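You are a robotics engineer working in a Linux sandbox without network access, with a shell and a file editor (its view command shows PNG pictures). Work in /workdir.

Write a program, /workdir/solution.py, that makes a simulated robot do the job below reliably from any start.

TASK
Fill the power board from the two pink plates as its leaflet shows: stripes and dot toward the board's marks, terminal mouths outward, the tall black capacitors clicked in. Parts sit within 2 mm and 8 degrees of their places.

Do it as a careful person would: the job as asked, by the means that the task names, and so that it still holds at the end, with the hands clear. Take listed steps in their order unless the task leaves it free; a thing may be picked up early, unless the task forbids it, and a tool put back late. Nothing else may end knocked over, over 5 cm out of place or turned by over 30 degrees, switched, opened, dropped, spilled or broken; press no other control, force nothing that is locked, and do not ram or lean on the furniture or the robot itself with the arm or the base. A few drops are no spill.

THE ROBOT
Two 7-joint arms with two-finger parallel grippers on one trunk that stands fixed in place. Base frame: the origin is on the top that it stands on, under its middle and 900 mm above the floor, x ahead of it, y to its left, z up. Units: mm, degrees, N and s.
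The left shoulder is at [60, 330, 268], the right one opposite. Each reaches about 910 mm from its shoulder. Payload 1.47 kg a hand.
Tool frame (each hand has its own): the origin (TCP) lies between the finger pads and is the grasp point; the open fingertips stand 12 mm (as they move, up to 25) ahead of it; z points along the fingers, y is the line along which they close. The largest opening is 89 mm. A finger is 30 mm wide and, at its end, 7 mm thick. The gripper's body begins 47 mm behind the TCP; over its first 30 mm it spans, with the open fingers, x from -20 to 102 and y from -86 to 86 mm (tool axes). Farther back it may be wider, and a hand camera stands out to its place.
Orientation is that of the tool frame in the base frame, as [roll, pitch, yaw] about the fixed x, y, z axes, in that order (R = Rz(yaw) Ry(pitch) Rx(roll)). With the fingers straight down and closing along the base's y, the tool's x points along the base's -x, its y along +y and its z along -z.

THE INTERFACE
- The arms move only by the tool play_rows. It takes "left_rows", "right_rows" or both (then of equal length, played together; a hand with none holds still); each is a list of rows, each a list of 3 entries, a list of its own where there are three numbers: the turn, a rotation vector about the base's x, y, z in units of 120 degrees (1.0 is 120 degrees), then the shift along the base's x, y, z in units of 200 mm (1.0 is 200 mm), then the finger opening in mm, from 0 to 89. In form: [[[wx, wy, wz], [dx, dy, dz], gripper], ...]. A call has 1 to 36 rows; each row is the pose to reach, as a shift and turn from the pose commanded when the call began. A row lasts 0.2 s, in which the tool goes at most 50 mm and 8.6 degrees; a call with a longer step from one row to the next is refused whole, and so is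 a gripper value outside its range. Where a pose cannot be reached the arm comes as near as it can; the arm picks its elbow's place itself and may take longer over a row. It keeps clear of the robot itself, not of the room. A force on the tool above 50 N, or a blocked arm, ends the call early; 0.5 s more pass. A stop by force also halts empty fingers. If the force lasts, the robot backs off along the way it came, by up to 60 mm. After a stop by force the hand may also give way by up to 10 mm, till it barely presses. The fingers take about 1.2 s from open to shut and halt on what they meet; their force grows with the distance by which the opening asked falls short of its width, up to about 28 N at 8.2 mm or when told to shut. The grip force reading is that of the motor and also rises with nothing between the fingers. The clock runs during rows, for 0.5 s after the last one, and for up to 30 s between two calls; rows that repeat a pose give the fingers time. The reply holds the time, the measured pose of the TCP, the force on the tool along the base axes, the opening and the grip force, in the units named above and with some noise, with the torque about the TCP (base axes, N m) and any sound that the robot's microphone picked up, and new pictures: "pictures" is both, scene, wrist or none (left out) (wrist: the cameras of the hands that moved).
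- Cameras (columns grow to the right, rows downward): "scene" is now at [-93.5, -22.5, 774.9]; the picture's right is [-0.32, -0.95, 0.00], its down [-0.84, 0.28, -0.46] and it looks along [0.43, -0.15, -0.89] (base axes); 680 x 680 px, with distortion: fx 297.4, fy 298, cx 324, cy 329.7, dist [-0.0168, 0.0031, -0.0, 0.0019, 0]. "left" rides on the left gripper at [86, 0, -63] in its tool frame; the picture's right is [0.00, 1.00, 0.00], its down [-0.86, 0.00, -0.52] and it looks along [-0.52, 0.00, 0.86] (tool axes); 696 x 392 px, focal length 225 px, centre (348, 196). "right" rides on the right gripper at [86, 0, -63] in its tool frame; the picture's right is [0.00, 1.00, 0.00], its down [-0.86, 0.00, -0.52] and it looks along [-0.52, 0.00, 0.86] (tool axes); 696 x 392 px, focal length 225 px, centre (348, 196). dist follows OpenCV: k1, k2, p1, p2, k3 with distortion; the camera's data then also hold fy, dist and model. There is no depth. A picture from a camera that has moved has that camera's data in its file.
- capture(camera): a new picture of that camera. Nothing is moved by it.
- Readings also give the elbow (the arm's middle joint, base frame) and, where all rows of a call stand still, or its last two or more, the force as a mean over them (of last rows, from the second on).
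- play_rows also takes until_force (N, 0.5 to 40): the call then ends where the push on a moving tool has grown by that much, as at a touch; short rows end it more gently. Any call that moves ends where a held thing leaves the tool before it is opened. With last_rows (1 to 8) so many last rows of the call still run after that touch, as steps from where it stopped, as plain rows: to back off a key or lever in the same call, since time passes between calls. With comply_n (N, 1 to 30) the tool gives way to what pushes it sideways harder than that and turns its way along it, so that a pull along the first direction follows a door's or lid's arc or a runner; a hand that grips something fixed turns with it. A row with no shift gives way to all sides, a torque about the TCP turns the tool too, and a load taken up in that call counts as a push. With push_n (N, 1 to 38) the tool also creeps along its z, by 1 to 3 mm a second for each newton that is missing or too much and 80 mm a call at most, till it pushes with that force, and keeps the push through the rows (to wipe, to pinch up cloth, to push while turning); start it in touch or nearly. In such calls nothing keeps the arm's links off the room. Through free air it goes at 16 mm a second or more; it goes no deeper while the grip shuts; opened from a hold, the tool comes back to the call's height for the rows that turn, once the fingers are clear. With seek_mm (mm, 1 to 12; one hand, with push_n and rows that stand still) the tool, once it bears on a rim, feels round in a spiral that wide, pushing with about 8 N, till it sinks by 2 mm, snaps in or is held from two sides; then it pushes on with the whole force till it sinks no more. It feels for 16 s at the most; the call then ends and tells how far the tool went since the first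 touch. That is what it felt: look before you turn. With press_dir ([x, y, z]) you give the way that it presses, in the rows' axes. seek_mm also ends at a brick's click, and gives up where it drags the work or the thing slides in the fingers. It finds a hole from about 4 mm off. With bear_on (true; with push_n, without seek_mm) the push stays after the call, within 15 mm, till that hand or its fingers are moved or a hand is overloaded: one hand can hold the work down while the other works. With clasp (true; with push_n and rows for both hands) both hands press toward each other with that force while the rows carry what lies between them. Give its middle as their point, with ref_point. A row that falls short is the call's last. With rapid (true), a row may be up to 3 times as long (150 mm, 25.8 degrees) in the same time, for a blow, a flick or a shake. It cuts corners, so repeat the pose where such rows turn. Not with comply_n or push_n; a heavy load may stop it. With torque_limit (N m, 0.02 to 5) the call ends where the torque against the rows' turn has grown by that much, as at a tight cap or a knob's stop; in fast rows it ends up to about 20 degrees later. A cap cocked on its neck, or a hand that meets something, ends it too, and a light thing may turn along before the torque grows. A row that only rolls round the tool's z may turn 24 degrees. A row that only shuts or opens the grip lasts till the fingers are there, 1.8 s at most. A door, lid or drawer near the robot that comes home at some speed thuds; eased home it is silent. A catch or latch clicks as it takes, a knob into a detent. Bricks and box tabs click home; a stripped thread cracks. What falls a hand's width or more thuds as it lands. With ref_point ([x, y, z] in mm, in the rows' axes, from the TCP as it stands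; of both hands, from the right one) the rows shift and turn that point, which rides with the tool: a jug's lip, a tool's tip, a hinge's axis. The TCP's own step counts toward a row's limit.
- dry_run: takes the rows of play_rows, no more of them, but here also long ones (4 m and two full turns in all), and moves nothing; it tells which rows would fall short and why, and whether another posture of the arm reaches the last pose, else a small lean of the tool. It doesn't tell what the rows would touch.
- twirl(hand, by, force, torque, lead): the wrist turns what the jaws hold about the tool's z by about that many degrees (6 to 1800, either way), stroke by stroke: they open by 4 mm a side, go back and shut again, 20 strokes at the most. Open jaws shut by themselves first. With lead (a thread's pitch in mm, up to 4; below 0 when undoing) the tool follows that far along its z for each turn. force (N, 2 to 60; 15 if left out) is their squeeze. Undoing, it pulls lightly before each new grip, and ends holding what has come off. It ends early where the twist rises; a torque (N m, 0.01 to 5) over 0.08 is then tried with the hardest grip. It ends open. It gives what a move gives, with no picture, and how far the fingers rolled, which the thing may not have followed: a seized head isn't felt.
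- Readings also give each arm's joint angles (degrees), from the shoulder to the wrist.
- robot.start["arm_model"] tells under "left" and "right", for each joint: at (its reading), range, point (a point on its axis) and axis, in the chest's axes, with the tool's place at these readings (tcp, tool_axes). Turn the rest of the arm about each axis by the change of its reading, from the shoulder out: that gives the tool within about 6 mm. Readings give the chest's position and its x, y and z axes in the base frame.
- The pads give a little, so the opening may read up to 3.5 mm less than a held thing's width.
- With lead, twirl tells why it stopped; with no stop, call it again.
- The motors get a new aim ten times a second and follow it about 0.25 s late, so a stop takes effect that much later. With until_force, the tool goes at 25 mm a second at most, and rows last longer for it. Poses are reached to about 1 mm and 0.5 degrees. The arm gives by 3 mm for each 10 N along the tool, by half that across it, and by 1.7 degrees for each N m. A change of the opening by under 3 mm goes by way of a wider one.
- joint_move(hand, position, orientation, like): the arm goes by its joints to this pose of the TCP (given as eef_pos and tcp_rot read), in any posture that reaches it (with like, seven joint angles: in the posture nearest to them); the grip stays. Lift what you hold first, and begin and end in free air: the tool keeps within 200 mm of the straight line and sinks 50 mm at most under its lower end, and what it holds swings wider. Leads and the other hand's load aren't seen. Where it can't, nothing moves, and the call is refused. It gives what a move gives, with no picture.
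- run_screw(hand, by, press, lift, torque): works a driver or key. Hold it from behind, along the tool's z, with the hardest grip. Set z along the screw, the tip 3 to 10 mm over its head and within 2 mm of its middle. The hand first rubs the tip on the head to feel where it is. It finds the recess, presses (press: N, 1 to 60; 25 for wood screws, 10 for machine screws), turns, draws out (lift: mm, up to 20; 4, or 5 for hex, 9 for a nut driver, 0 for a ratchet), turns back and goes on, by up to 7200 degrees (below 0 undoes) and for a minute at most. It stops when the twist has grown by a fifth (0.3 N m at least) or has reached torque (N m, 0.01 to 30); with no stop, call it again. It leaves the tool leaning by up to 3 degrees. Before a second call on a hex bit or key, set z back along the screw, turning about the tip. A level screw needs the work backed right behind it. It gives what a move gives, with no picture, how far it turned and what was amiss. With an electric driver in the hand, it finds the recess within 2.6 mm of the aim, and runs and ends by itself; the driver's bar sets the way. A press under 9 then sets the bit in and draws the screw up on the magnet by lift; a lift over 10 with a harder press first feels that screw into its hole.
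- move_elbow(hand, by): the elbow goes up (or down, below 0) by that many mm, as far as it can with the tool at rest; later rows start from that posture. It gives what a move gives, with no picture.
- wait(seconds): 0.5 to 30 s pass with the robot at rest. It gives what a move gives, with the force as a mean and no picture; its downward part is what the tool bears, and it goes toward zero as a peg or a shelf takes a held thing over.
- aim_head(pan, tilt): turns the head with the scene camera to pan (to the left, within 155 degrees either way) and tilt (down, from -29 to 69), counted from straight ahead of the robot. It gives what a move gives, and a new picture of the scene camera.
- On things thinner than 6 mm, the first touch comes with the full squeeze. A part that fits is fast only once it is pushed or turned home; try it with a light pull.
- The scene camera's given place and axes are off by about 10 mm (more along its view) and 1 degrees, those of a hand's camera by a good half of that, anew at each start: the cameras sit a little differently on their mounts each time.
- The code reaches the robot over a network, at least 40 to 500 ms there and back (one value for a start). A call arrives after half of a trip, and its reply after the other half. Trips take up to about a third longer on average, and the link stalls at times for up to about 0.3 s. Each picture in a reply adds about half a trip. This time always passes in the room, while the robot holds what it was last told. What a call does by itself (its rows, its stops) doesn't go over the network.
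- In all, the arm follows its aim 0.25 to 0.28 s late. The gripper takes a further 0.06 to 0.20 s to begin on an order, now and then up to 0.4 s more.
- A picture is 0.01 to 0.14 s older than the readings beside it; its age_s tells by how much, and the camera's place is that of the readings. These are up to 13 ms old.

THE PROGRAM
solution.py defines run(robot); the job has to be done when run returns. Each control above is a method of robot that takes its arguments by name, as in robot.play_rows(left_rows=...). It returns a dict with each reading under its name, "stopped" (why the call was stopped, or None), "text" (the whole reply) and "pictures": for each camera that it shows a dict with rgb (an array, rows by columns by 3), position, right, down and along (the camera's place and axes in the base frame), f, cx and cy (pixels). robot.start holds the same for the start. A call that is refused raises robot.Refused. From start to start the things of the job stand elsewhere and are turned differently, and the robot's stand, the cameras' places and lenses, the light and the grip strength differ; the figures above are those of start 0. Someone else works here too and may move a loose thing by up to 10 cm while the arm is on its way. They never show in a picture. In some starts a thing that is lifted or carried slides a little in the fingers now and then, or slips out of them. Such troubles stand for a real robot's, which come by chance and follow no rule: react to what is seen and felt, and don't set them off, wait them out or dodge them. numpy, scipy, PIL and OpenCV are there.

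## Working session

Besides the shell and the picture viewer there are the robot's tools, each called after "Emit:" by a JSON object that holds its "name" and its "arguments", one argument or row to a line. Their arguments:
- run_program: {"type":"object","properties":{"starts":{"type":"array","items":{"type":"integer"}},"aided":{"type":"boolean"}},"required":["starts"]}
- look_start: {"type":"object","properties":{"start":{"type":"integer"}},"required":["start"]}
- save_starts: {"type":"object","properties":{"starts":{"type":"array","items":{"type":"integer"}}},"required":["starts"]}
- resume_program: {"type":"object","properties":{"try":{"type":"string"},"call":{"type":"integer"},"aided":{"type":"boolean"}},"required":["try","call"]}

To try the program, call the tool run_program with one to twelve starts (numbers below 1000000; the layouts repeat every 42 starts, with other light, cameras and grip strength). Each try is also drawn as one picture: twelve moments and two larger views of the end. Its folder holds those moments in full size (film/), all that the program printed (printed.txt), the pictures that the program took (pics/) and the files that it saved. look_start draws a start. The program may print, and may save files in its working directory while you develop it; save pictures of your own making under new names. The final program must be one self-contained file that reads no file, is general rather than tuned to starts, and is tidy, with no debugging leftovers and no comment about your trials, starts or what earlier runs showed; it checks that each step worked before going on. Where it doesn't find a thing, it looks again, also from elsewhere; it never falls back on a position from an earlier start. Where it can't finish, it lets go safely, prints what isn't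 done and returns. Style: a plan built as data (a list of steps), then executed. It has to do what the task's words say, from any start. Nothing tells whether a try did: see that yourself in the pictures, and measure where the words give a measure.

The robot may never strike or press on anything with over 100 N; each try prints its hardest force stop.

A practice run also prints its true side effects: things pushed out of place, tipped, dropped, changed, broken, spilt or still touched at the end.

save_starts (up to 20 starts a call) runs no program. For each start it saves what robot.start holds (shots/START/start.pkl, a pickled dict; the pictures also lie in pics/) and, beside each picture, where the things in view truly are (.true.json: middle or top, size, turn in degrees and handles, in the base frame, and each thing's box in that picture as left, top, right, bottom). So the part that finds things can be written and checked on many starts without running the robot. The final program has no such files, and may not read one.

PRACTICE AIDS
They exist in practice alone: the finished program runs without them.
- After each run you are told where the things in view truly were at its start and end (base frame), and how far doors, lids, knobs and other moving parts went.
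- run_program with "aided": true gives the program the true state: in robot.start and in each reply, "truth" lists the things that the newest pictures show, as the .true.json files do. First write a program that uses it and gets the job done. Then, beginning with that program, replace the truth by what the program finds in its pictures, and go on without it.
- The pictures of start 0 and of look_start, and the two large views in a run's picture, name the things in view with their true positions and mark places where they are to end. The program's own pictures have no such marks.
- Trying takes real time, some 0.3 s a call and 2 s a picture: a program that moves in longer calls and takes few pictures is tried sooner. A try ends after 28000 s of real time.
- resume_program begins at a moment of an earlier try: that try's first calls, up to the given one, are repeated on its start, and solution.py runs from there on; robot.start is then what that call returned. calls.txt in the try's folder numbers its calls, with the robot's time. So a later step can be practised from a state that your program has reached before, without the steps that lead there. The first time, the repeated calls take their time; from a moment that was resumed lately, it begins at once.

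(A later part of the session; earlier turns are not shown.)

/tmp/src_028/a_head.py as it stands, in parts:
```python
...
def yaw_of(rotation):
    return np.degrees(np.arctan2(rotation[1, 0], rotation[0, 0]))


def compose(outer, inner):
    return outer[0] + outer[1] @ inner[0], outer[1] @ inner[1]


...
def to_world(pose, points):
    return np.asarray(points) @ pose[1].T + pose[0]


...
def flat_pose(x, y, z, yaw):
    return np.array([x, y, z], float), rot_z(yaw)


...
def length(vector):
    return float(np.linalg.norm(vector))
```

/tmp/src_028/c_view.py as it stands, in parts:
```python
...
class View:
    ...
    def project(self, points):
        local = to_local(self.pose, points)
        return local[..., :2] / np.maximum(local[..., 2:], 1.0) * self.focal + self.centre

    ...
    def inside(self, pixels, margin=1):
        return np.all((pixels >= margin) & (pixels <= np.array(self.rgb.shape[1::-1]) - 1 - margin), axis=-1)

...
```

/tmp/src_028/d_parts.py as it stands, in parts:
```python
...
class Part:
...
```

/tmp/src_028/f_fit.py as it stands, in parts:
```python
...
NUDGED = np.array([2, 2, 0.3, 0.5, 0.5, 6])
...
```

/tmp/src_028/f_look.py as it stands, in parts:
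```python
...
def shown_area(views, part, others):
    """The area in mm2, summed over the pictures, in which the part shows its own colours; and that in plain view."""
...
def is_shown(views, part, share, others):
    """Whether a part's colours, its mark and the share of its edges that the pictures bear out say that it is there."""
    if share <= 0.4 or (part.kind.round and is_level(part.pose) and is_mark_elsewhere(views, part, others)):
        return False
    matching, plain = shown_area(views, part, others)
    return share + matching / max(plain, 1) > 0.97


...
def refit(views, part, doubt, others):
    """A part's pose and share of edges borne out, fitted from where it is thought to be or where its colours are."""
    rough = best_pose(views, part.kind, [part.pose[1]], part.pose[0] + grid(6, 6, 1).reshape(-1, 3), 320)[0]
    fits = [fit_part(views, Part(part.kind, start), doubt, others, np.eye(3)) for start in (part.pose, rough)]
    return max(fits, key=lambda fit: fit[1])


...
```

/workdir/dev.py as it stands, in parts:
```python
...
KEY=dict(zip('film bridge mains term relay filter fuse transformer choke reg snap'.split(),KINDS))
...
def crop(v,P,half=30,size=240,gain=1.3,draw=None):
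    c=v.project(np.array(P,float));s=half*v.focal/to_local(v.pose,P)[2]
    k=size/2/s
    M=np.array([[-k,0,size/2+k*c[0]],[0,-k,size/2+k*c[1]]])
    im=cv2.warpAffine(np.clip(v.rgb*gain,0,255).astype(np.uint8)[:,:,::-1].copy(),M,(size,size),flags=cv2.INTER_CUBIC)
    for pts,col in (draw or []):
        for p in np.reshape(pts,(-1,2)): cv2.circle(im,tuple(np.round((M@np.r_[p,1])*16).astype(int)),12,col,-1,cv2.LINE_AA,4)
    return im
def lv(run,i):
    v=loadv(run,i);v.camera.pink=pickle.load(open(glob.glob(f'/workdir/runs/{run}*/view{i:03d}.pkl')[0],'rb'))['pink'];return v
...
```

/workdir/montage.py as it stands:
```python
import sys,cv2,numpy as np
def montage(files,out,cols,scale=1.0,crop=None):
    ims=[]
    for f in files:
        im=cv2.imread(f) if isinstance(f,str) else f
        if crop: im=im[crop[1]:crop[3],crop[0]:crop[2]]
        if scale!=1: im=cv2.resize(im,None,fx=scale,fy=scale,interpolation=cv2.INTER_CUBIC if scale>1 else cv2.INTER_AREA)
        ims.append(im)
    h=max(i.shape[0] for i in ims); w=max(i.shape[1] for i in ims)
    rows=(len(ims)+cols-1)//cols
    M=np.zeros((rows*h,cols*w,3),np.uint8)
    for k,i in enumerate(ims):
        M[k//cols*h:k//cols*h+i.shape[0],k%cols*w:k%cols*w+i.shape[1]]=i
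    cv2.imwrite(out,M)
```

```bash
cd /workdir && ls runs/028_start380 | head -20; wc runs/028_start380/log.txt; cat runs/028_start380/printed.txt | tail -20; cut -c1-190 runs/028_start380/log.txt | head -120
```

```text
calls.txt
film
film.png
log.txt
pics
printed.txt
solution.py
view000.pkl
view001.pkl
view002.pkl
view003.pkl
view004.pkl
view005.pkl
view006.pkl
view007.pkl
view008.pkl
view009.pkl
view010.pkl
view011.pkl
view012.pkl
  544  8323 42931 runs/028_start380/log.txt
The board is filled.
    . l 0.0 [460.2 -48.  219.4] q [  36   16    8   98   -2   66 -135] F [ 0.1 -0.2  0. ] g 88.9 0.0  
    . r 0.0 [  68.2 -730.6  287. ] q [-87 -15  -1 123   0  72  92] F [-1.3 -1.1  0.3] g 88.9 0.0  
#### bring the arms to their starting places
    . l 1.4 [457.8 -48.7 309.9] q [  36   14    9   86   -2   80 -135] F [ 0.3 -0.4  0.3] g 88.9 0.2  
    . l 3.0 [329.9  -2.8 328.9] q [  38  -10   12  111    2   79 -131] F [ 0.3  0.  -0.2] g 88.9 0.0  
    . l 5.7 [415.4 281.1 312.1] q [  3 -24   4 126   1  77 -37] F [ 1.  -0.4  0.3] g 88.9 0.1  
    . l 8.4 [300.6 496.6 278.9] q [-33 -37  -2 141   0  76  56] F [ 0.2 -0.6 -0.6] g 88.9 0.1  
    . r 10.2 [  70.9 -887.1  367.1] q [-85  -9   2 120 -40  38  68] F [-1.2  0.6 -0.1] g 88.9 0.1  
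    . r 12.0 [ 255.9 -913.4  406.4] q [-80  -4   3 117 -80   3  46] F [0.2 0.3 0.2] g 88.9 0.0  
    . r 13.8 [ 381.8 -763.   311.8] q [ -75    2    4  114 -120  -32   23] F [-0.5 -0.3 -0.2] g 88.9 0.1  
    . r 15.4 [ 275.8 -599.8  226.2] q [ -69    8    4  112 -160  -66    0] F [-0.3  0.2  0.9] g 88.9 0.1  
    . r 16.4 [ 276.3 -599.9  222.8] q [ -69    8    4  112 -160  -66    1] F [ 0.1 -0.1  0. ] g 88.9 0.0  
#### find the board, the plates and the furniture
    . r 19.0 [ 289.3 -372.3  241.7] q [  -6   -2  -20  125 -166  -76    6] F [0.3 0.7 0.3] g 88.9 0.0  
    . r 21.2 [ 317.4 -129.6  255. ] q [  57   24  -38   97 -157  -92   13] F [ 0.3 -0.7  0. ] g 88.9 0.1  
  VIEW 0 
  patches [[312.0, -219.0, 76.0]] (0.0s)
  patches [[244.0, -482.0, 0.0], [284.0, 16.0, 180.0]] (0.0s)
    . r 23.0 [ 167.4 -150.3  243.7] q [  56   -4  -18  129 -164  -78   32] F [-1.  -0.6 -0.5] g 88.9 0.0  
  VIEW 1 
  find_table [ -52.  -578.5    0. ] (0.0s)
  find_leaflet [ 501.  -298.5    0.     0.     0.     1. ] (0.0s)
    . r 25.0 [ 328.4 -219.4  145.7] q [  60   26  -53  117 -156  -70   -7] F [ 0.4 -0.9 -0.1] g 88.9 0.0  
  VIEW 2 
  spot_board [ 308.87 -222.93   20.23 -104.13] (0.5s)
    . r 28.0 [ 336.2 -152.2  100.7] q [  90   31  -65  121 -156  -52  -79] F [-0.8  0.3  0. ] g 88.9 0.1  
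  VIEW 3 
  spot_board [ 312.39 -226.76   20.17 -104.03] (0.4s)
    . r 30.8 [ 303.8 -178.4  102.9] q [  54   16  -35  126 -160  -53  -35] F [ 0.1  0.  -1. ] g 88.9 0.0  
    . r 33.9 [ 285.2 -281.6   96.7] q [ -59  -11   57  148 -157  -40   80] F [ 0.6 -0.6 -0.4] g 88.9 0.0  
  VIEW 4 
  spot_board [ 313.29 -220.06   19.57 -104.12] (0.4s)
    . r 39.8 [ 257.1 -171.1  104.9] q [ -35  -23   71  146 -157  -39 -142] F [ 0.1  0.3 -0.7] g 88.9 0.1  
  VIEW 5 
  spot_board [ 315.62 -224.89   20.23 -104.  ] (0.4s)
    . r 43.9 [ 289.9 -259.2   84.2] q [ -76  -16   82  146 -154  -39  -14] F [0.6 0.2 0. ] g 88.9 0.1  
  VIEW 6 
  spot_board [ 309.17 -223.59   19.52 -104.2 ] (0.4s)
  calibrate [ 312.57 -223.39   19.      0.      0.   -103.86] 0.11 [ 1.31  1.87  1.15 -0.37 -0.42 -0.37  0.38] [41, 29, 28, 35, 34] (0.0s)
  find_table [ -46.  -581.5    0. ] (0.0s)
  find_leaflet [ 506.  -301.5    0.     0.     0.     1.5] (0.0s)
#### find the parts in the right plate
    . r 48.0 [ 288.7 -380.8  112.7] q [   4   19  -32  128 -161  -63  -41] F [0.3 0.8 0.6] g 88.9 0.2  
    . r 49.5 [ 275.4 -482.   102.4] q [  26   39  -67  123 -158  -63  -55] F [-0.2  0.8  0.4] g 88.9 0.0  
  VIEW 7 
    . r 52.2 [ 278.1 -432.3  104.7] q [  -8   19  -36  129 -156  -61    0] F [ 0.2  0.1 -0.3] g 88.9 0.1  
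    . r 56.0 [ 241.9 -479.1   98.6] q [-120  -29   65  152 -140  -43  153] F [ 0.5  1.  -0.1] g 88.9 0.1  
  VIEW 8 
    . r 59.2 [ 242.8 -484.5   98.6] q [-132  -12   78  144 -156  -43   46] F [-0.5  0.1  0.4] g 88.9 0.1  
  VIEW 9 
  find_parts 10 (4.0s)
  part output relay [ 220.38 -523.15   12.    -89.72] 0.98 140
  part filter capacitor [ 267.96 -490.57   12.     91.8 ] 0.93 238
  part output terminal [ 173.48 -443.53   12.    -87.97] 0.90 125
  part filter capacitor [ 268.47 -538.65   12.   -179.58] 0.90 99
  part fuse holder [ 174.48 -539.58   12.   -179.76] 0.88 inf
  part output relay [ 219.65 -452.9    12.     91.  ] 0.94 146
  part snap-in capacitor [ 318.16 -510.11   11.99    0.47] 0.88 522
  part output terminal [ 174.01 -491.54   12.     90.54] 0.94 151
  part snap-in capacitor [ 317.61 -449.98   11.99   90.31] 0.89 424
  part filter capacitor [ 267.47 -442.38   12.    -87.74] 0.95 186
#### find the parts in the left plate
    . r 70.4 [ 275.6 -600.3  223.1] q [ -65    8   -1  112 -160  -66    0] F [ 0.6 -0.3 -0.6] g 88.9 0.1  
    . l 74.8 [490.2 189.  304.2] q [  4  -1  13 104   3  82 -29] F [-0.8 -0.5  0.3] g 88.9 0.1  
    . l 77.3 [ 289.8 -219.5  246.4] q [  45   36   25   67    4   88 -114] F [-0.5  0.4 -0.8] g 88.9 0.0  
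    . l 78.4 [ 328.9 -219.4  146.4] q [  44   43   20   72    4   78 -120] F [-0.3  0.1 -0.1] g 88.9 0.0  
  VIEW 10 
  spot_board [ 306.65 -223.56   30.9  -103.97] (0.4s)
    . l 81.8 [ 336.6 -151.8  100.5] q [ 45  21  14 116   1  36 -33] F [ 0.8  0.7 -0.6] g 88.9 0.2  
  VIEW 11 
  spot_board [ 311.78 -230.79   28.85 -103.88] (0.4s)
    . l 87.0 [ 285.6 -281.4   96.7] q [ 71  48  -1  68  -2  69 151] F [ 0.5  0.1 -0.3] g 88.9 0.0  
  VIEW 12 
  spot_board [ 314.87 -214.98   27.66 -104.04] (0.4s)
    . l 90.7 [ 272.9 -170.4  108.4] q [ 89  19 -20 116  -2  39  51] F [ 0.1  0.4 -0.9] g 88.9 0.0  
    . l 91.6 [ 256.6 -170.7  104.8] q [ 90  19 -20 118  -2  38  53] F [-0.7  0.1  0.7] g 88.9 0.0  
  VIEW 13 
  spot_board [ 319.35 -226.83   28.9  -103.98] (0.4s)
    . l 96.3 [ 289.7 -259.6   84.4] q [  68   40    2   83   -1   56 -110] F [-1.1 -0.3 -0.5] g 88.9 0.1  
  VIEW 14 
  spot_board [ 303.03 -223.02   27.36 -103.96] (0.4s)
  calibrate [ 312.45 -223.29   19.      0.      0.   -103.5 ] 0.29 [-1.69  4.53 11.93  0.26  0.47 -0.36  0.26] [41, 29, 27, 33, 37] (0.0s)
    . l 98.9 [315.6  16.4 102.7] q [  17   13   26  124   12   63 -144] F [0.  0.4 0.1] g 88.9 0.0  
  VIEW 15 
    . l 102.7 [282.9  18.8  98.6] q [ 40  -7  15 150   4  32  -9] F [-0.5  0.   0.4] g 88.9 0.1  
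  VIEW 16 
    . l 106.3 [282.5  13.7  98.7] q [ 32  -2  25 143  -5  42 121] F [-0.4  1.   1. ] g 88.9 0.1  
  VIEW 17 
  find_parts 7 (1.8s)
  part film capacitor [257.77 -20.86  11.99 179.02] 0.81 inf
  part bridge rectifier [303.61 -21.35  12.     0.19] 0.79 169
  part film capacitor [258.53  50.82  12.    89.53] 0.77 inf
  part transformer [358.51  49.75  12.02  -0.57] 0.74 1115
  part mains terminal [212.41  13.47  12.   -90.42] 0.85 144
  part ring choke [304.32  50.28  12.   -90.65] 0.84 inf
  part regulator [357.08 -21.77  12.02 -90.59] 0.80 742
#### keep pictures of the bench
    . l 120.3 [ 317.6 -129.9  255.3] q [  13   34   54   82   -2   90 -116] F [-0.2 -0.5  0.8] g 88.9 0.0  
  VIEW 18 
    . l 122.6 [317.7  49.7 254.9] q [ -48   26   97  113   -4   88 -126] F [ 0.  -0.1 -0.7] g 88.9 0.1  
  VIEW 19 
    . l 125.3 [386.3 241.4 193.1] q [-49   3  66 120  -3  87 -57] F [ 0.4 -0.2  0.6] g 88.9 0.1  
    . l 127.4 [357.9 422.3 276.5] q [-37 -22  22 128  -1  86  10] F [ 0.2 -0.8 -0.1] g 88.9 0.0  
    . l 129.2 [300.5 496.  279.1] q [-33 -37  -2 141   0  76  56] F [ 0.3 -0.1 -0.2] g 88.9 0.0  
    . r 131.3 [ 390.7 -372.7  231.5] q [  -4   16  -20  105 -159  -79    6] F [ 0.4 -0.3  0.8] g 88.9 0.0  
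    . r 133.3 [ 317.1 -129.8  255.8] q [  57   24  -38   97 -158  -92   13] F [ 0.5 -0.6 -0.3] g 88.9 0.1  
  VIEW 20 
    . r 135.3 [ 317.9 -329.9  255.2] q [  62   35  -85  112 -159  -92  -34] F [-0.4 -0.2  0. ] g 88.9 0.0  
  VIEW 21 
#### set the filter capacitor at (-4, 8)
  next_move  (0.5s)
== filter capacitor right from [ 267.96 -490.57   12.      0.      0.01   91.8 ] to [ 321.16 -221.27   19.      0.      0.   -103.5 ] tool [ 268. -491.   42. -180.    0.   92.] -> [-180.    
    . r 137.9 [ 317.8 -329.8  255. ] q [  62   35  -85  112 -159  -92  -34] F [ 0.7 -0.3 -0.4] g 23.6 0.1  
    . r 139.9 [ 267.8 -491.1  102.2] q [  44   17  -92  140 -155  -44   21] F [ 0.1 -0.3  0.6] g 23.6 0.0  
  VIEW 22 
  fit_part filter capacitor share 0.96 moved [-0.16  0.3  -0.    0.    0.   -1.23] (0.0s)
  fit_part filter capacitor share 0.96 moved [-0.16  0.3  -0.    0.    0.   -1.23] (0.0s)
  find_from_above True colour 0.92 (0.3s)
    . r 143.1 [ 267.6 -490.    52.2] q [  25   20  -74  143 -146  -36   13] F [ 0.   0.2 -0.5] g 23.6 0.0  
    . r 144.4 [ 267.  -489.7   42.3] q [  22   21  -71  144 -143  -35   10] F [-0.3 -0.2 -0.9] g 23.6 0.0  
```

```bash
cd /workdir && sed -n 120,200p runs/028_start380/log.txt | cut -c1-170; grep -n "####\|==\|Trouble" runs/028_start380/log.txt | cut -c1-170 | tail -30
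```

```text
    . r 144.4 [ 267.  -489.7   42.3] q [  22   21  -71  144 -143  -35   10] F [-0.3 -0.2 -0.9] g 23.6 0.0  
    . r 146.0 [ 266.9 -489.8   42.3] q [  22   21  -71  144 -143  -35   10] F [ 0.7 -0.2  0. ] g 16.2 27.9  
  VIEW 23 
  fit_part filter capacitor share 0.85 moved [ 0.07 -0.18 -0.    0.    0.01  1.28] (0.0s)
  measure_held [-0.86  0.18 -0.07  0.01 -0.02 -1.25] (0.0s)
    . r 147.5 [ 267.1 -490.3   52.2] q [  25   20  -74  143 -146  -36   12] F [-0.3  0.3  0.2] g 16.2 28.1  
    . r 148.6 [ 268.1 -490.3   78.5] q [  35   18  -83  142 -151  -40   18] F [ 0.8 -0.9 -0.4] g 16.2 28.0  
  VIEW 24 
  fit_part filter capacitor share 0.88 moved [-0.14  0.18  0.   -0.02 -0.73 -1.09] (0.0s)
  measure_held [-1.38 -0.   -0.07 -0.01  0.7  -0.16] (0.0s)
    . r 151.0 [ 297.2 -432.9   92.3] q [  56   16  -89  141 -155  -42   -5] F [ 0.  -0.3 -0.2] g 16.2 27.7  
    . r 153.6 [ 320.8 -222.2   73.4] q [  78   15  -64  137 -158  -38  -80] F [-0.1  0.4  0. ] g 16.2 27.9  
  VIEW 25 
  fit_part filter capacitor share 0.92 moved [ 0.16  0.01 -0.01  0.08 -0.69 -0.33] (0.0s)
  measure_held [-1.58  0.03 -0.05  0.08  1.4   0.17] (0.0s)
  follow_board True [ 312.64 -223.38   19.38 -103.81] (0.0s)
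    . r 155.0 [ 322.5 -222.7   61. ] q [  73   16  -60  138 -154  -36  -84] F [ 0.   0.9 -0.7] g 16.2 27.7  
  VIEW 26 
  fit_part filter capacitor share 0.88 moved [ 0.09 -0.01 -0.01  0.04 -0.28  0.08] (0.0s)
  measure_held [-1.65  0.06 -0.04  0.12  1.68  0.09] (0.0s)
  follow_board True [ 312.32 -223.54   19.07 -103.92] (0.0s)
    . r 156.2 [ 322.1 -222.2   60. ] q [  73   16  -60  138 -153  -36  -85] F [ 0.7 -0.3 -0.3] g 16.2 27.9  
    . r 157.0 [ 320.4 -220.4   60.2] q [  73   16  -60  139 -154  -36  -84] F [ 0.5 -0.8  0.3] g 16.2 27.8  
    . r 158.7 [ 319.9 -219.9   55.2] q [  72   16  -59  139 -152  -35  -85] F [ 0.7 -1.   0.5] g 16.2 28.7 stopped in row 5 (right hand): the force on the tool changed by
#### ON PINS filter capacitor 5.8
    . r 160.2 [ 320.  -219.8   55.2] q [  72   16  -59  139 -152  -35  -85] F [ 0.1 -0.7  0. ] g 23.8 0.0  
    . r 161.5 [ 320.9 -220.6   66.6] q [  75   15  -62  138 -155  -36  -82] F [0.3 0.  0.6] g 23.8 0.0  
    . r 163.0 [ 319.7 -220.2  115.5] q [  89    5  -70  135 -171  -43  -64] F [ 0.5  0.5 -0.5] g 23.8 0.2  
  VIEW 27 
  follow_board True [ 312.53 -223.36   19.35 -103.95] (0.0s)
  fit_part filter capacitor share 0.56 moved [ 0.07 -0.95 -0.    0.   -0.   26.42] (0.0s)
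  fit_part filter capacitor share 0.59 moved [-1.26 -0.71 -0.    0.    0.   20.34] (0.0s)
  find_from_above True colour 0.64 (0.3s)
  let_go place (-4, 8) off [0. 0. 0. 0. 0. 0.] (0.3s)
#### set the fuse holder at (94, 8)
  next_move  (0.3s)
== fuse holder right from [ 174.48 -539.58   12.     -0.      0.01 -179.76] to [ 297.63 -316.51   19.35    0.      0.   -103.95] tool [ 180. -540.   41. -180.   -0.    0.
    . r 165.2 [ 319.9 -220.1  115.1] q [  88    5  -70  135 -171  -43  -65] F [ 0.1  0.6 -0.4] g 22.2 0.2  
    . r 169.0 [ 180.6 -539.8  101.5] q [  32   19 -104  145 -153  -44   86] F [0.  0.  0.3] g 22.2 0.0  
  VIEW 28 
  fit_part fuse holder share 0.90 moved [ 0.09  0.15  0.    0.    0.   -0.23] (0.0s)
  fit_part fuse holder share 0.90 moved [ 0.09  0.15  0.    0.    0.   -0.23] (0.0s)
  find_from_above True colour 0.78 (0.3s)
    . r 172.2 [ 181.1 -537.5   52.3] q [  10   18  -81  147 -148  -35   82] F [ 0.6  0.8 -0.2] g 22.2 0.0  
    . r 173.5 [ 181.4 -539.5   41.6] q [   5   19  -76  148 -145  -33   79] F [0.2 0.4 0.2] g 22.2 0.0  
    . r 175.3 [ 181.3 -539.3   41.4] q [   5   19  -76  148 -145  -33   79] F [-0.4  0.5  0.5] g 14.0 28.0  
  VIEW 29 
  fit_part fuse holder share 0.73 moved [ 0.23 -0.03 -0.    0.01  0.01  0.09] (0.0s)
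  measure_held [-1.16 -0.13  0.04 -0.2   0.11  0.1 ] (0.0s)
    . r 176.9 [ 180.4 -539.4   53.1] q [  10   18  -81  147 -148  -35   82] F [ 0.5  0.6 -0.1] g 14.0 27.9  
    . r 177.9 [ 179.7 -540.    72.7] q [  19   16  -90  146 -153  -38   87] F [-0.2  0.2  0.3] g 14.0 27.9  
  VIEW 30 
  fit_part fuse holder share 0.84 moved [ 0.03 -0.1  -0.   -0.09  0.22 -0.06] (0.0s)
  measure_held [-1.3  -0.17  0.02 -0.11  0.34  0.16] (0.0s)
    . r 180.6 [ 299.5 -309.5   90.5] q [  95   17 -100  145 -154  -41   77] F [-0.6  0.7 -0.2] g 14.0 28.1  
  VIEW 31 
  fit_part fuse holder share 0.87 moved [-0.1   0.07 -0.   -0.01 -0.06  0.09] (0.0s)
  measure_held [-1.17 -0.11  0.03 -0.1   0.28  0.06] (0.0s)
  follow_board True [ 312.28 -223.33   19.12 -103.83] (0.0s)
    . r 182.8 [ 299.8 -309.9   60.1] q [  80   17  -85  147 -150  -35   74] F [0.2 0.6 0. ] g 14.0 27.8  
  VIEW 32 
  fit_part fuse holder share 0.85 moved [-0.04  0.09 -0.    0.09  0.04  0.1 ] (0.0s)
  measure_held [-1.16 -0.07  0.02 -0.19  0.32 -0.04] (0.0s)
  follow_board True [ 312.63 -223.23   19.04 -103.88] (0.0s)
    . r 183.9 [ 299.9 -309.8   60.2] q [  80   17  -86  147 -150  -36   74] F [0.6 0.6 0.1] g 14.0 27.9  
    . r 184.8 [ 300.4 -311.1   60.4] q [  79   17  -85  147 -150  -36   73] F [0.1 0.2 1.4] g 14.0 27.8  
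    . r 186.7 [ 301.  -311.4   53.9] q [  76   18  -82  147 -149  -35   71] F [0.3 0.2 0.8] g 14.0 27.8 stopped in row 6 (right hand): the force on the tool changed by as
#### ON PINS fuse holder 5.5
    . r 188.2 [ 301.1 -311.5   53.8] q [  75   18  -81  147 -148  -35   71] F [-0.2 -0.1  0.8] g 21.4 0.1  
    . r 189.4 [ 300.4 -312.    64.8] q [  80   17  -86  146 -151  -37   73] F [-0.9 -0.1 -0.3] g 21.4 0.0  
    . r 191.0 [ 301.2 -312.8  114.9] q [ 102   19 -109  144 -155  -46   77] F [-0.2  0.3 -0.6] g 21.4 0.1  
  VIEW 33 
  follow_board True [ 312.38 -223.37   19.06 -103.84] (0.0s)
  fit_part fuse holder share 0.59 moved [ 0.79  2.09  0.   -0.   -0.    0.03] (0.0s)
  fit_part fuse holder share 0.40 moved [ 0.2   0.99  0.    0.    0.   -5.86] (0.0s)
  find_from_above False colour 0.09 (0.3s)
    . r 193.3 [ 301.1 -312.7  114.6] q [ 101   19 -109  144 -155  -46   77] F [-0.4 -0.4 -0.4] g 88.4 0.0  
    . r 196.2 [ 331.2 -317.1   99.2] q [  41   34  -50  118 -157  -67  -24] F [-0.7  0.2  0.1] g 88.4 0.0  
  VIEW 34 
    . r 199.7 [ 293.9 -309.4   94.3] q [ 100   16 -106  146 -156  -41 -145] F [0.3 0.  0.6] g 88.4 0.0  
  VIEW 35 
3:#### bring the arms to their starting places
13:#### find the board, the plates and the furniture
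42:#### find the parts in the right plate
62:#### find the parts in the left plate
97:#### keep pictures of the bench
110:#### set the filter capacitor at (-4, 8)
112:== filter capacitor right from [ 267.96 -490.57   12.      0.      0.01   91.8 ] to [ 321.16 -221.27   19.      0.      0.   -103.5 ] tool [ 268. -491.   42. -180.   
144:#### ON PINS filter capacitor 5.8
154:#### set the fuse holder at (94, 8)
156:== fuse holder right from [ 174.48 -539.58   12.     -0.      0.01 -179.76] to [ 297.63 -316.51   19.35    0.      0.   -103.95] tool [ 180. -540.   41. -180.   -0.  
187:#### ON PINS fuse holder 5.5
207:== fuse holder right from [ 292.45 -316.73   25.72   89.99   -3.2  -102.73] to [ 273.74 -159.15   25.96   90.     -3.2    30.  ] tool [ 282. -314.   50. -180.    0.  
252:== fuse holder right from [ 275.52 -157.79   26.08  -91.31  -18.66 -150.13] to [ 297.66 -316.55   19.06    0.      0.     76.16] tool [ 291. -185.   47. -180.  -61.  
303:#### set the filter capacitor at (62, 8)
305:== filter capacitor right from [ 268.47 -538.65   12.     -0.     -0.   -179.58] to [ 306.02 -285.47   19.04    0.      0.   -103.89] tool [ 268. -539.   42.  180.   
337:#### ON PINS filter capacitor 5.9
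357:== filter capacitor right from [ 300.24 -284.24   26.41   89.48   11.97 -103.58] to [ 273.83 -159.51   27.03   89.87   11.97   29.97] tool [ 283. -280.   51. -180.   
400:== filter capacitor right from [ 276.35 -158.45   28.     89.97    9.88   27.31] to [ 305.88 -285.69   19.13    0.      0.   -103.85] tool [ 292. -189.   49. -180.  -
455:== filter capacitor right from [ 305.36 -285.26   18.85    0.     -0.01  -95.61] to [ 267.96 -490.57   12.     -0.     -0.01  -88.2 ] tool [ 305. -285.   49. -180.   
501:== filter capacitor right from [ 267.47 -442.38   12.     -0.     -0.01  -87.74] to [ 305.94 -285.54   18.84    0.      0.   -103.88] tool [ 267. -442.   42.  180.   
```

```bash
cd /workdir && cat src/i_stock.py && sed -n 60,150p src/f_look.py && cat dev.py
```

```text
# ---------------------------------------------------------------- taking stock

def find_board(bench, views):
    """Bring the board's pose up to date, however far it has been moved; it has to be about where its green was seen."""
    def fits(view, guess):
        near = guess and length(guess[0] - patch[0]) < 25 and angle_between(guess[1], patch[1]) < 15
        return near and bench.follow_board(view, guess)

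    patch = like(bench.board_patch, bench.board)
    shifts = sorted(grid(12, 12, 4).reshape(-1, 3), key=length)
    if not (any(fits(view, bench.board) for view in views) or any(fits(view, spot_board(view, BOARD_HEIGHT)) for view in views)
            or any(fits(view, shifted(patch, shift)) for view, shift in product(views[:2], shifts))):
        raise Trouble("the board was not found again")
    bench.follow_board(views[0])


def is_there(views, part, others):
    """Whether the pictures show the part in the holes where it is thought to be; if so, its pose is brought up to date."""
    pose, share = refit(views, part, NUDGED, others)
    there = (length(pose[0] - part.pose[0]) < 4 and is_shown(views, Part(part.kind, pose), share, others)
             and not pin_stand(views, part, others))
    if there:
        part.pose = pose
    return there


def check_parts(bench, views, floor):
    """Strike off the parts on a floor that the pictures do not bear out, and give them."""
    lost = [part for part in bench.parts_on(floor) if not is_there(views, part, bench.others(part))
            or part.place and part.place != bench.place_of(part.kind, part.pose)]
    bench.forget(*lost)
    return lost


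def check_board(bench):
    views = list(islice(bench.views(bench.board_patch[0], BOARD_VIEWS), 4))
    find_board(bench, views)
    check_parts(bench, views, Block(bench.board, PALLET))


def check_plate(bench, side):
    """Check the parts in a plate near which something went wrong, and survey it anew if it has been moved."""
    plate, patch = bench.plates[side], bench.plate_patches[side]
    parts, moved = bench.parts_on(plate), length(patch[0] - plate.pose[0]) > 20
    if parts and (moved or plate.distance(bench.mishap * (1, 1, 0)) < 100):
        bench.use(side)
        views = list(islice(bench.views(plate.pose[0], PLATE_VIEWS), 3))
        moved = len(check_parts(bench, views, plate)) > len(parts) / 2
    if moved:
        bench.forget(*bench.parts_on(plate))
        bench.survey(side)


def enter(bench, views, part):
    """Enter a part that has been recognised; only of one that stands is it taken as sure which way round it is."""
    part.sure = is_level(part.pose)
    if part.sure:
        origin = bench.on_floor(part.pose[0]) if bench.is_in_holes(part.pose) else part.pose[0]
        part.pose = flat_pose(*origin, yaw_of(part.pose[1]))
        measure_standing(views, part, bench.parts)
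        if bench.is_in_holes(part.pose):
            part.pose = pin_stand(views, part, bench.parts, margin=20) or part.pose
        part.place = bench.place_of(part.kind, part.pose)
    bench.note(part)


def examine(bench, kind, spot, expected=()):
    """Look for a part about a spot from close by, and from more sides if that is not clear; gives whether it is there."""
    turn = bench.searches[kind] * 3 % len(CLOSE_VIEWS)
    expected = [*expected, *(hole for hole in bench.free_holes(kind) if length(hole[0] - spot) < 25)]
    for hand in bench.hands_for(spot):
        bench.use(hand)
        viewing = bench.views(spot + Z * 10, CLOSE_VIEWS[turn:] + CLOSE_VIEWS[:turn])
        views = list(islice(viewing, 3))
        if len(views) > 1:
            break
    part, quality = recognise(views, kind, spot, bench.parts, expected) if views else (None, 0)
    if quality > 0.3 and (quality < 1.15 or not part.sure):
        views += islice(viewing, 3)
        part, quality = recognise(views, kind, bench.on_floor(part.middle), bench.parts, expected)
    found = quality > (0.82 if bench.searches[kind] else 0.9)
    if found:
        enter(bench, views, part)
    return found


def guesses(bench, kind):
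    """Spots at which a missing part may be: where one was, where the bench looks other than at first, and elsewhere."""
    def best_in(views):
        found = [guess for view in views for guess in islice(likely_spots(view, kind, bench.open_spots(4)), 3)]
        return [spot for _, spot in sorted(found, key=lambda guess: -guess[0])[:3 + bench.searches[kind]]]

    yield from [bench.on_floor(part.middle) for part in bench.leads if part.kind is kind]
    moves, views = list(zip(bench.floors(), bench.first_poses))[1:], []
    for hand in sorted(PARKED, key=lambda hand: hand != bench.working.hand):
        pairs = [(view, bench.first_views.get((hand, viewpoint), view)) for viewpoint, view in bench.wide_views(hand)]
        yield from best_in(what_is_new(view, first, moves, bench.parts) for view, first in pairs)
        views += [view for view, _ in pairs]
    yield from (hole[0] for hole in bench.free_holes(kind))
    yield from best_in(without(view, bench.parts) for view in views)


def search(bench, kind):
    tried = []
    for spot in guesses(bench, kind):
        if all(length(spot - other) > 16 for other in tried):
            tried.append(spot)
            if bench.is_late() or examine(bench, kind, spot):
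                return
    bench.searches[kind] += 1


def take_stock(bench):
    """See anew where the board, the plates and the parts are, and search for those that are not where they were."""
    bench.overview()
    bench.forget(*(part for part in bench.parts if not bench.is_in_holes(part.pose)))
    check_board(bench)
    for side in sorted(bench.plates, key=lambda side: side != bench.working.hand):
        check_plate(bench, side)
    for kind in bench.missing():
        search(bench, kind)
    bench.in_doubt, bench.checked = False, True



def evidence_for(views, part, share, others):
    """How much the pictures speak for a part's pose, by its colours and by the share of its edges that they bear out."""
    matching, plain = shown_area(views, part, others)
    edges = sum(len(edge_samples(view, part.solids, part.pose, others)) for view in views)
    return 0.7 * (matching - plain / 2) + 1.5 * (share - 0.5) * edges


def is_shown(views, part, share, others):
    """Whether a part's colours, its mark and the share of its edges that the pictures bear out say that it is there."""
    if share <= 0.4 or (part.kind.round and is_level(part.pose) and is_mark_elsewhere(views, part, others)):
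        return False
    matching, plain = shown_area(views, part, others)
    return share + matching / max(plain, 1) > 0.97


def best_pose(views, kind, rotations, places, count):
    scores = np.array([likeness(views, kind, rotation, places, count) for rotation in rotations])
    turn, place = np.unravel_index(scores.argmax(), scores.shape)
    return (places[place], rotations[turn]), scores.max()


def find_parts(views, places, wanted):
    """The parts of the wanted kinds that stand on any of the places."""
    guesses = []
    for kind in set(wanted):
        scores = np.max([likeness(views, kind, rot_z(yaw), places, 72) for yaw in range(0, 180, 30)], axis=0)
        for _ in range(wanted.count(kind) + 1):
            if scores.max() < 0.35:
                break
            spot = places[scores.argmax()]
            scores[np.linalg.norm(places - spot, axis=1) < 18] = 0
            pose, score = best_pose(views, kind, [rot_z(yaw) for yaw in range(0, 360, 15)],
                                    spot + grid(3, 3, 1).reshape(-1, 3), 320)
            guesses.append((score, Part(kind, pose)))
    parts = []
    for score, part in sorted(guesses, key=lambda guess: -guess[0]):
        apart = all(length(part.pose[0] - other.pose[0]) > 24 for other in parts)
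        if score > 0.5 and apart and sum(other.kind is part.kind for other in parts) < wanted.count(part.kind):
            parts.append(part)
    return parts


def mark_light(views, part, others):
    """For each of the SPINS of a round part about its axis, how clearly its mark shows there; what is hidden does not count."""
    points, tone = part.kind.pointer
    spun = np.array([to_world(turned(part.pose, spin), points) for spin in SPINS])
    total = np.zeros(len(SPINS))
    for view in views:
        pixels = view.project(spun)
        light = tone * np.log(view.sample(pixels).mean(axis=2).clip(5))
        shown = view.inside(pixels) & ~covered(view, spun.reshape(-1, 3), others).reshape(light.shape)
        if shown.mean() > 0.45:
            total += np.mean((light - np.median(light[shown])) * shown, axis=1)
    return total


def spun_to_mark(views, part, others):
    return turned(part.pose, SPINS[np.argmax(mark_light(views, part, others))])


def is_mark_elsewhere(views, part, others):
    light = mark_light(views, part, others)
    return light.max() > 0.25 + 1.5 * light[abs(SPINS) < 20].clip(0).max()


def refit(views, part, doubt, others):
    """A part's pose and share of edges borne out, fitted from where it is thought to be or where its colours are."""
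    rough = best_pose(views, part.kind, [part.pose[1]], part.pose[0] + grid(6, 6, 1).reshape(-1, 3), 320)[0]
    fits = [fit_part(views, Part(part.kind, start), doubt, others, np.eye(3)) for start in (part.pose, rough)]
    return max(fits, key=lambda fit: fit[1])


def pin_stand(views, part, others, margin=3):
    """The pose in which a part stands on its pins, if by that margin it fits better than with the pins sunk; else None."""
    def best_at(height):
        pose, share = refit(views, Part(part.kind, shifted(part.pose, Z * height)), NUDGED, others)
        return evidence_for(views, Part(part.kind, pose), share, others) / len(views), pose

    if len(part.kind.pins) < 3:
        return None
    (sunk, _), (standing, pose) = best_at(0), best_at(PIN_LENGTH - 0.3)
    return pose if standing > sunk + margin else None


def measure_standing(views, part, others):
    """Measure a standing part and tell its way round by its marks.

    Gives the share of its edges that the pictures bear out, and by how much evidence that way round fits best.
    """
    def best_fit(starts):
import glob,pickle,numpy as np,cv2,time
exec(''.join(open(f).read() for f in sorted(glob.glob(__import__('os').environ.get('SRC','/workdir/src')+'/*.py'))))
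KEY=dict(zip('film bridge mains term relay filter fuse transformer choke reg snap'.split(),KINDS))
from montage import montage
np.set_printoptions(precision=2,suppress=True,linewidth=170)
def loadv(run,i,cam=None):
    f=glob.glob(f'/workdir/runs/{run}*/view{i:03d}.pkl')[0];d=pickle.load(open(f,'rb'))
    if 'rgb' not in d: d['rgb']=cv2.imread(sorted(glob.glob(f[:-11]+'pics/*.png'),key=lambda f:int(f.split('/')[-1].split('_')[0]))[i+3])[...,::-1]
    v=View(d,d['tool'],d['opening'],cam or Camera(np.r_[d['error'],0][:7]));v.hand=d['hand'];v.time=d['time'];return v
def crop(v,P,half=30,size=240,gain=1.3,draw=None):
    c=v.project(np.array(P,float));s=half*v.focal/to_local(v.pose,P)[2]
    k=size/2/s
    M=np.array([[-k,0,size/2+k*c[0]],[0,-k,size/2+k*c[1]]])
    im=cv2.warpAffine(np.clip(v.rgb*gain,0,255).astype(np.uint8)[:,:,::-1].copy(),M,(size,size),flags=cv2.INTER_CUBIC)
    for pts,col in (draw or []):
        for p in np.reshape(pts,(-1,2)): cv2.circle(im,tuple(np.round((M@np.r_[p,1])*16).astype(int)),12,col,-1,cv2.LINE_AA,4)
    return im
def lv(run,i):
    v=loadv(run,i);v.camera.pink=pickle.load(open(glob.glob(f'/workdir/runs/{run}*/view{i:03d}.pkl')[0],'rb'))['pink'];return v
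def traits(v,P):
    v.colours;logs=np.log(v.rgb*(PINK/v.camera.pink)+15);T=np.dstack([logs[...,0]-logs[...,1],logs[...,2]-logs[...,1],logs.mean(2)])
    p=np.round(v.project(P)).astype(int);return T[p[:,1].clip(0,391),p[:,0].clip(0,695)]
```

```bash
cd /workdir && export OMP_NUM_THREADS=1 OPENBLAS_NUM_THREADS=1 && cat > t_top.py <<'E'
from dev import *
run='028_start380'
board=flat_pose(312.53,-223.36,19.2,-103.95)
kind=KEY['filter']
pose=compose(board,flat_pose(-4,8,0,0))
ims=[]
n=len(glob.glob(f'runs/{run}/view*.pkl'))
for i in range(27,n):
    v=lv(run,i)
    px=v.project(pose[0]+Z*8)
    if not v.inside(px[None])[0] or length(v.pose[0]-pose[0])>230: continue
    p=Part(kind,pose)
    ps,share=refit([v],p,NUDGED,[])
    m,pl=shown_area([v],Part(kind,ps),[])
    print(i,'share %.2f colour %.2f'%(share,m/max(pl,1)),'pl',int(pl),'d',ps[0]-pose[0],'yaw %.0f'%(yaw_of(ps[1])-yaw_of(pose[1])),'shown',is_shown([v],Part(kind,ps),share,[]))
    if len(ims)<8: ims.append(crop(v,pose[0]+Z*8,35,260,1.3,[(v.project(to_world(pose,kind.hull)),(0,255,255))]))
cv2.imwrite('v/top.png',np.vstack([np.hstack(ims[:4]),np.hstack(ims[4:8])]))
E
python t_top.py | head -40
```

```text
27 share 0.60 colour 0.61 pl 361 d [-0.24 -0.53 -0.02] yaw 16 shown True
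31 share 0.48 colour 0.23 pl 241 d [-0.38 -2.51 -0.01] yaw 0 shown False
32 share 0.48 colour 0.20 pl 233 d [ 0.29  0.18 -0.01] yaw 1 shown False
33 share 0.64 colour 0.19 pl 234 d [ 0.42 -0.22 -0.04] yaw 1 shown False
34 share 0.56 colour 0.54 pl 371 d [-0.76 -0.09  0.  ] yaw 17 shown True
35 share 0.61 colour 0.18 pl 344 d [-0.48  0.03 -0.01] yaw 8 shown False
36 share 0.60 colour 0.15 pl 188 d [ 0.26 -0.26 -0.01] yaw -1 shown False
37 share 0.56 colour 0.22 pl 399 d [4.93 4.98 0.01] yaw -3 shown False
38 share 0.49 colour 0.05 pl 425 d [ 0.06 -0.17 -0.  ] yaw 2 shown False
39 share 0.47 colour 0.20 pl 414 d [5.38 7.52 0.03] yaw 4 shown False
40 share 0.58 colour 0.00 pl 112 d [ 4.02 -0.89 -0.02] yaw 1 shown False
41 share 0.56 colour 0.18 pl 349 d [ 6.27  4.17 -0.01] yaw -1 shown False
42 share 0.70 colour 0.21 pl 242 d [-1.14 -0.04 -0.06] yaw -1 shown False
43 share 0.49 colour 0.01 pl 407 d [-0.72  0.03  0.01] yaw -2 shown False
44 share 0.70 colour 0.15 pl 200 d [-1.83  1.72 -0.  ] yaw 3 shown False
47 share 0.59 colour 0.35 pl 432 d [6.5  5.46 0.05] yaw 3 shown False
48 share 0.57 colour 0.33 pl 425 d [6.91 4.05 0.15] yaw 0 shown False
49 share 0.54 colour 0.53 pl 370 d [-0.65 -0.24  0.01] yaw 17 shown True
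50 share 0.64 colour 0.28 pl 310 d [ 5.31 -6.05 -0.04] yaw -6 shown False
51 share 0.53 colour 0.14 pl 184 d [ 0.11 -0.37  0.  ] yaw 2 shown False
55 share 0.66 colour 0.57 pl 422 d [ 4.78  4.59 -0.06] yaw -2 shown True
56 share 0.66 colour 0.59 pl 376 d [-6.68 -1.07 -0.05] yaw -3 shown True
57 share 0.56 colour 0.60 pl 411 d [-0.55 -4.39 -0.09] yaw 9 shown True
58 share 0.67 colour 0.40 pl 330 d [-1.17 -3.08 -0.01] yaw 12 shown True
59 share 0.63 colour 0.05 pl 411 d [-0.59 -0.56  0.  ] yaw -2 shown False
60 share 0.67 colour 0.27 pl 268 d [ 1.95 -0.28  0.02] yaw -1 shown False
61 share 0.62 colour 0.08 pl 401 d [-0.34 -0.51  0.01] yaw -0 shown False
62 share 0.56 colour 0.15 pl 389 d [ 1.9  -4.   -0.02] yaw -1 shown False
63 share 0.61 colour 0.05 pl 417 d [-0.74 -0.04  0.03] yaw -3 shown False
64 share 0.67 colour 0.09 pl 283 d [-0.65  0.57 -0.08] yaw -6 shown False
65 share 0.62 colour 0.12 pl 336 d [-6.7   6.89 -0.01] yaw -3 shown False
66 share 0.60 colour 0.26 pl 243 d [-1.1  -2.05  0.09] yaw 3 shown False
67 share 0.49 colour 0.01 pl 406 d [-0.21  0.44 -0.02] yaw -1 shown False
68 share 0.66 colour 0.20 pl 261 d [-0.49 -0.12  0.02] yaw -1 shown False
70 share 0.77 colour 0.13 pl 80 d [-0.53 -0.35  0.  ] yaw 1 shown False
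71 share 0.60 colour 0.15 pl 430 d [-0.17  0.39  0.08] yaw -6 shown False
72 share 0.68 colour 0.31 pl 430 d [ 4.14  5.24 -0.02] yaw 2 shown True
73 share 0.69 colour 0.42 pl 331 d [-1.06 -3.03  0.01] yaw 10 shown True
74 share 0.64 colour 0.05 pl 412 d [-0.4   0.1  -0.01] yaw -2 shown False
75 share 0.59 colour 0.18 pl 274 d [ 0.52 -0.02  0.01] yaw 3 shown False
```

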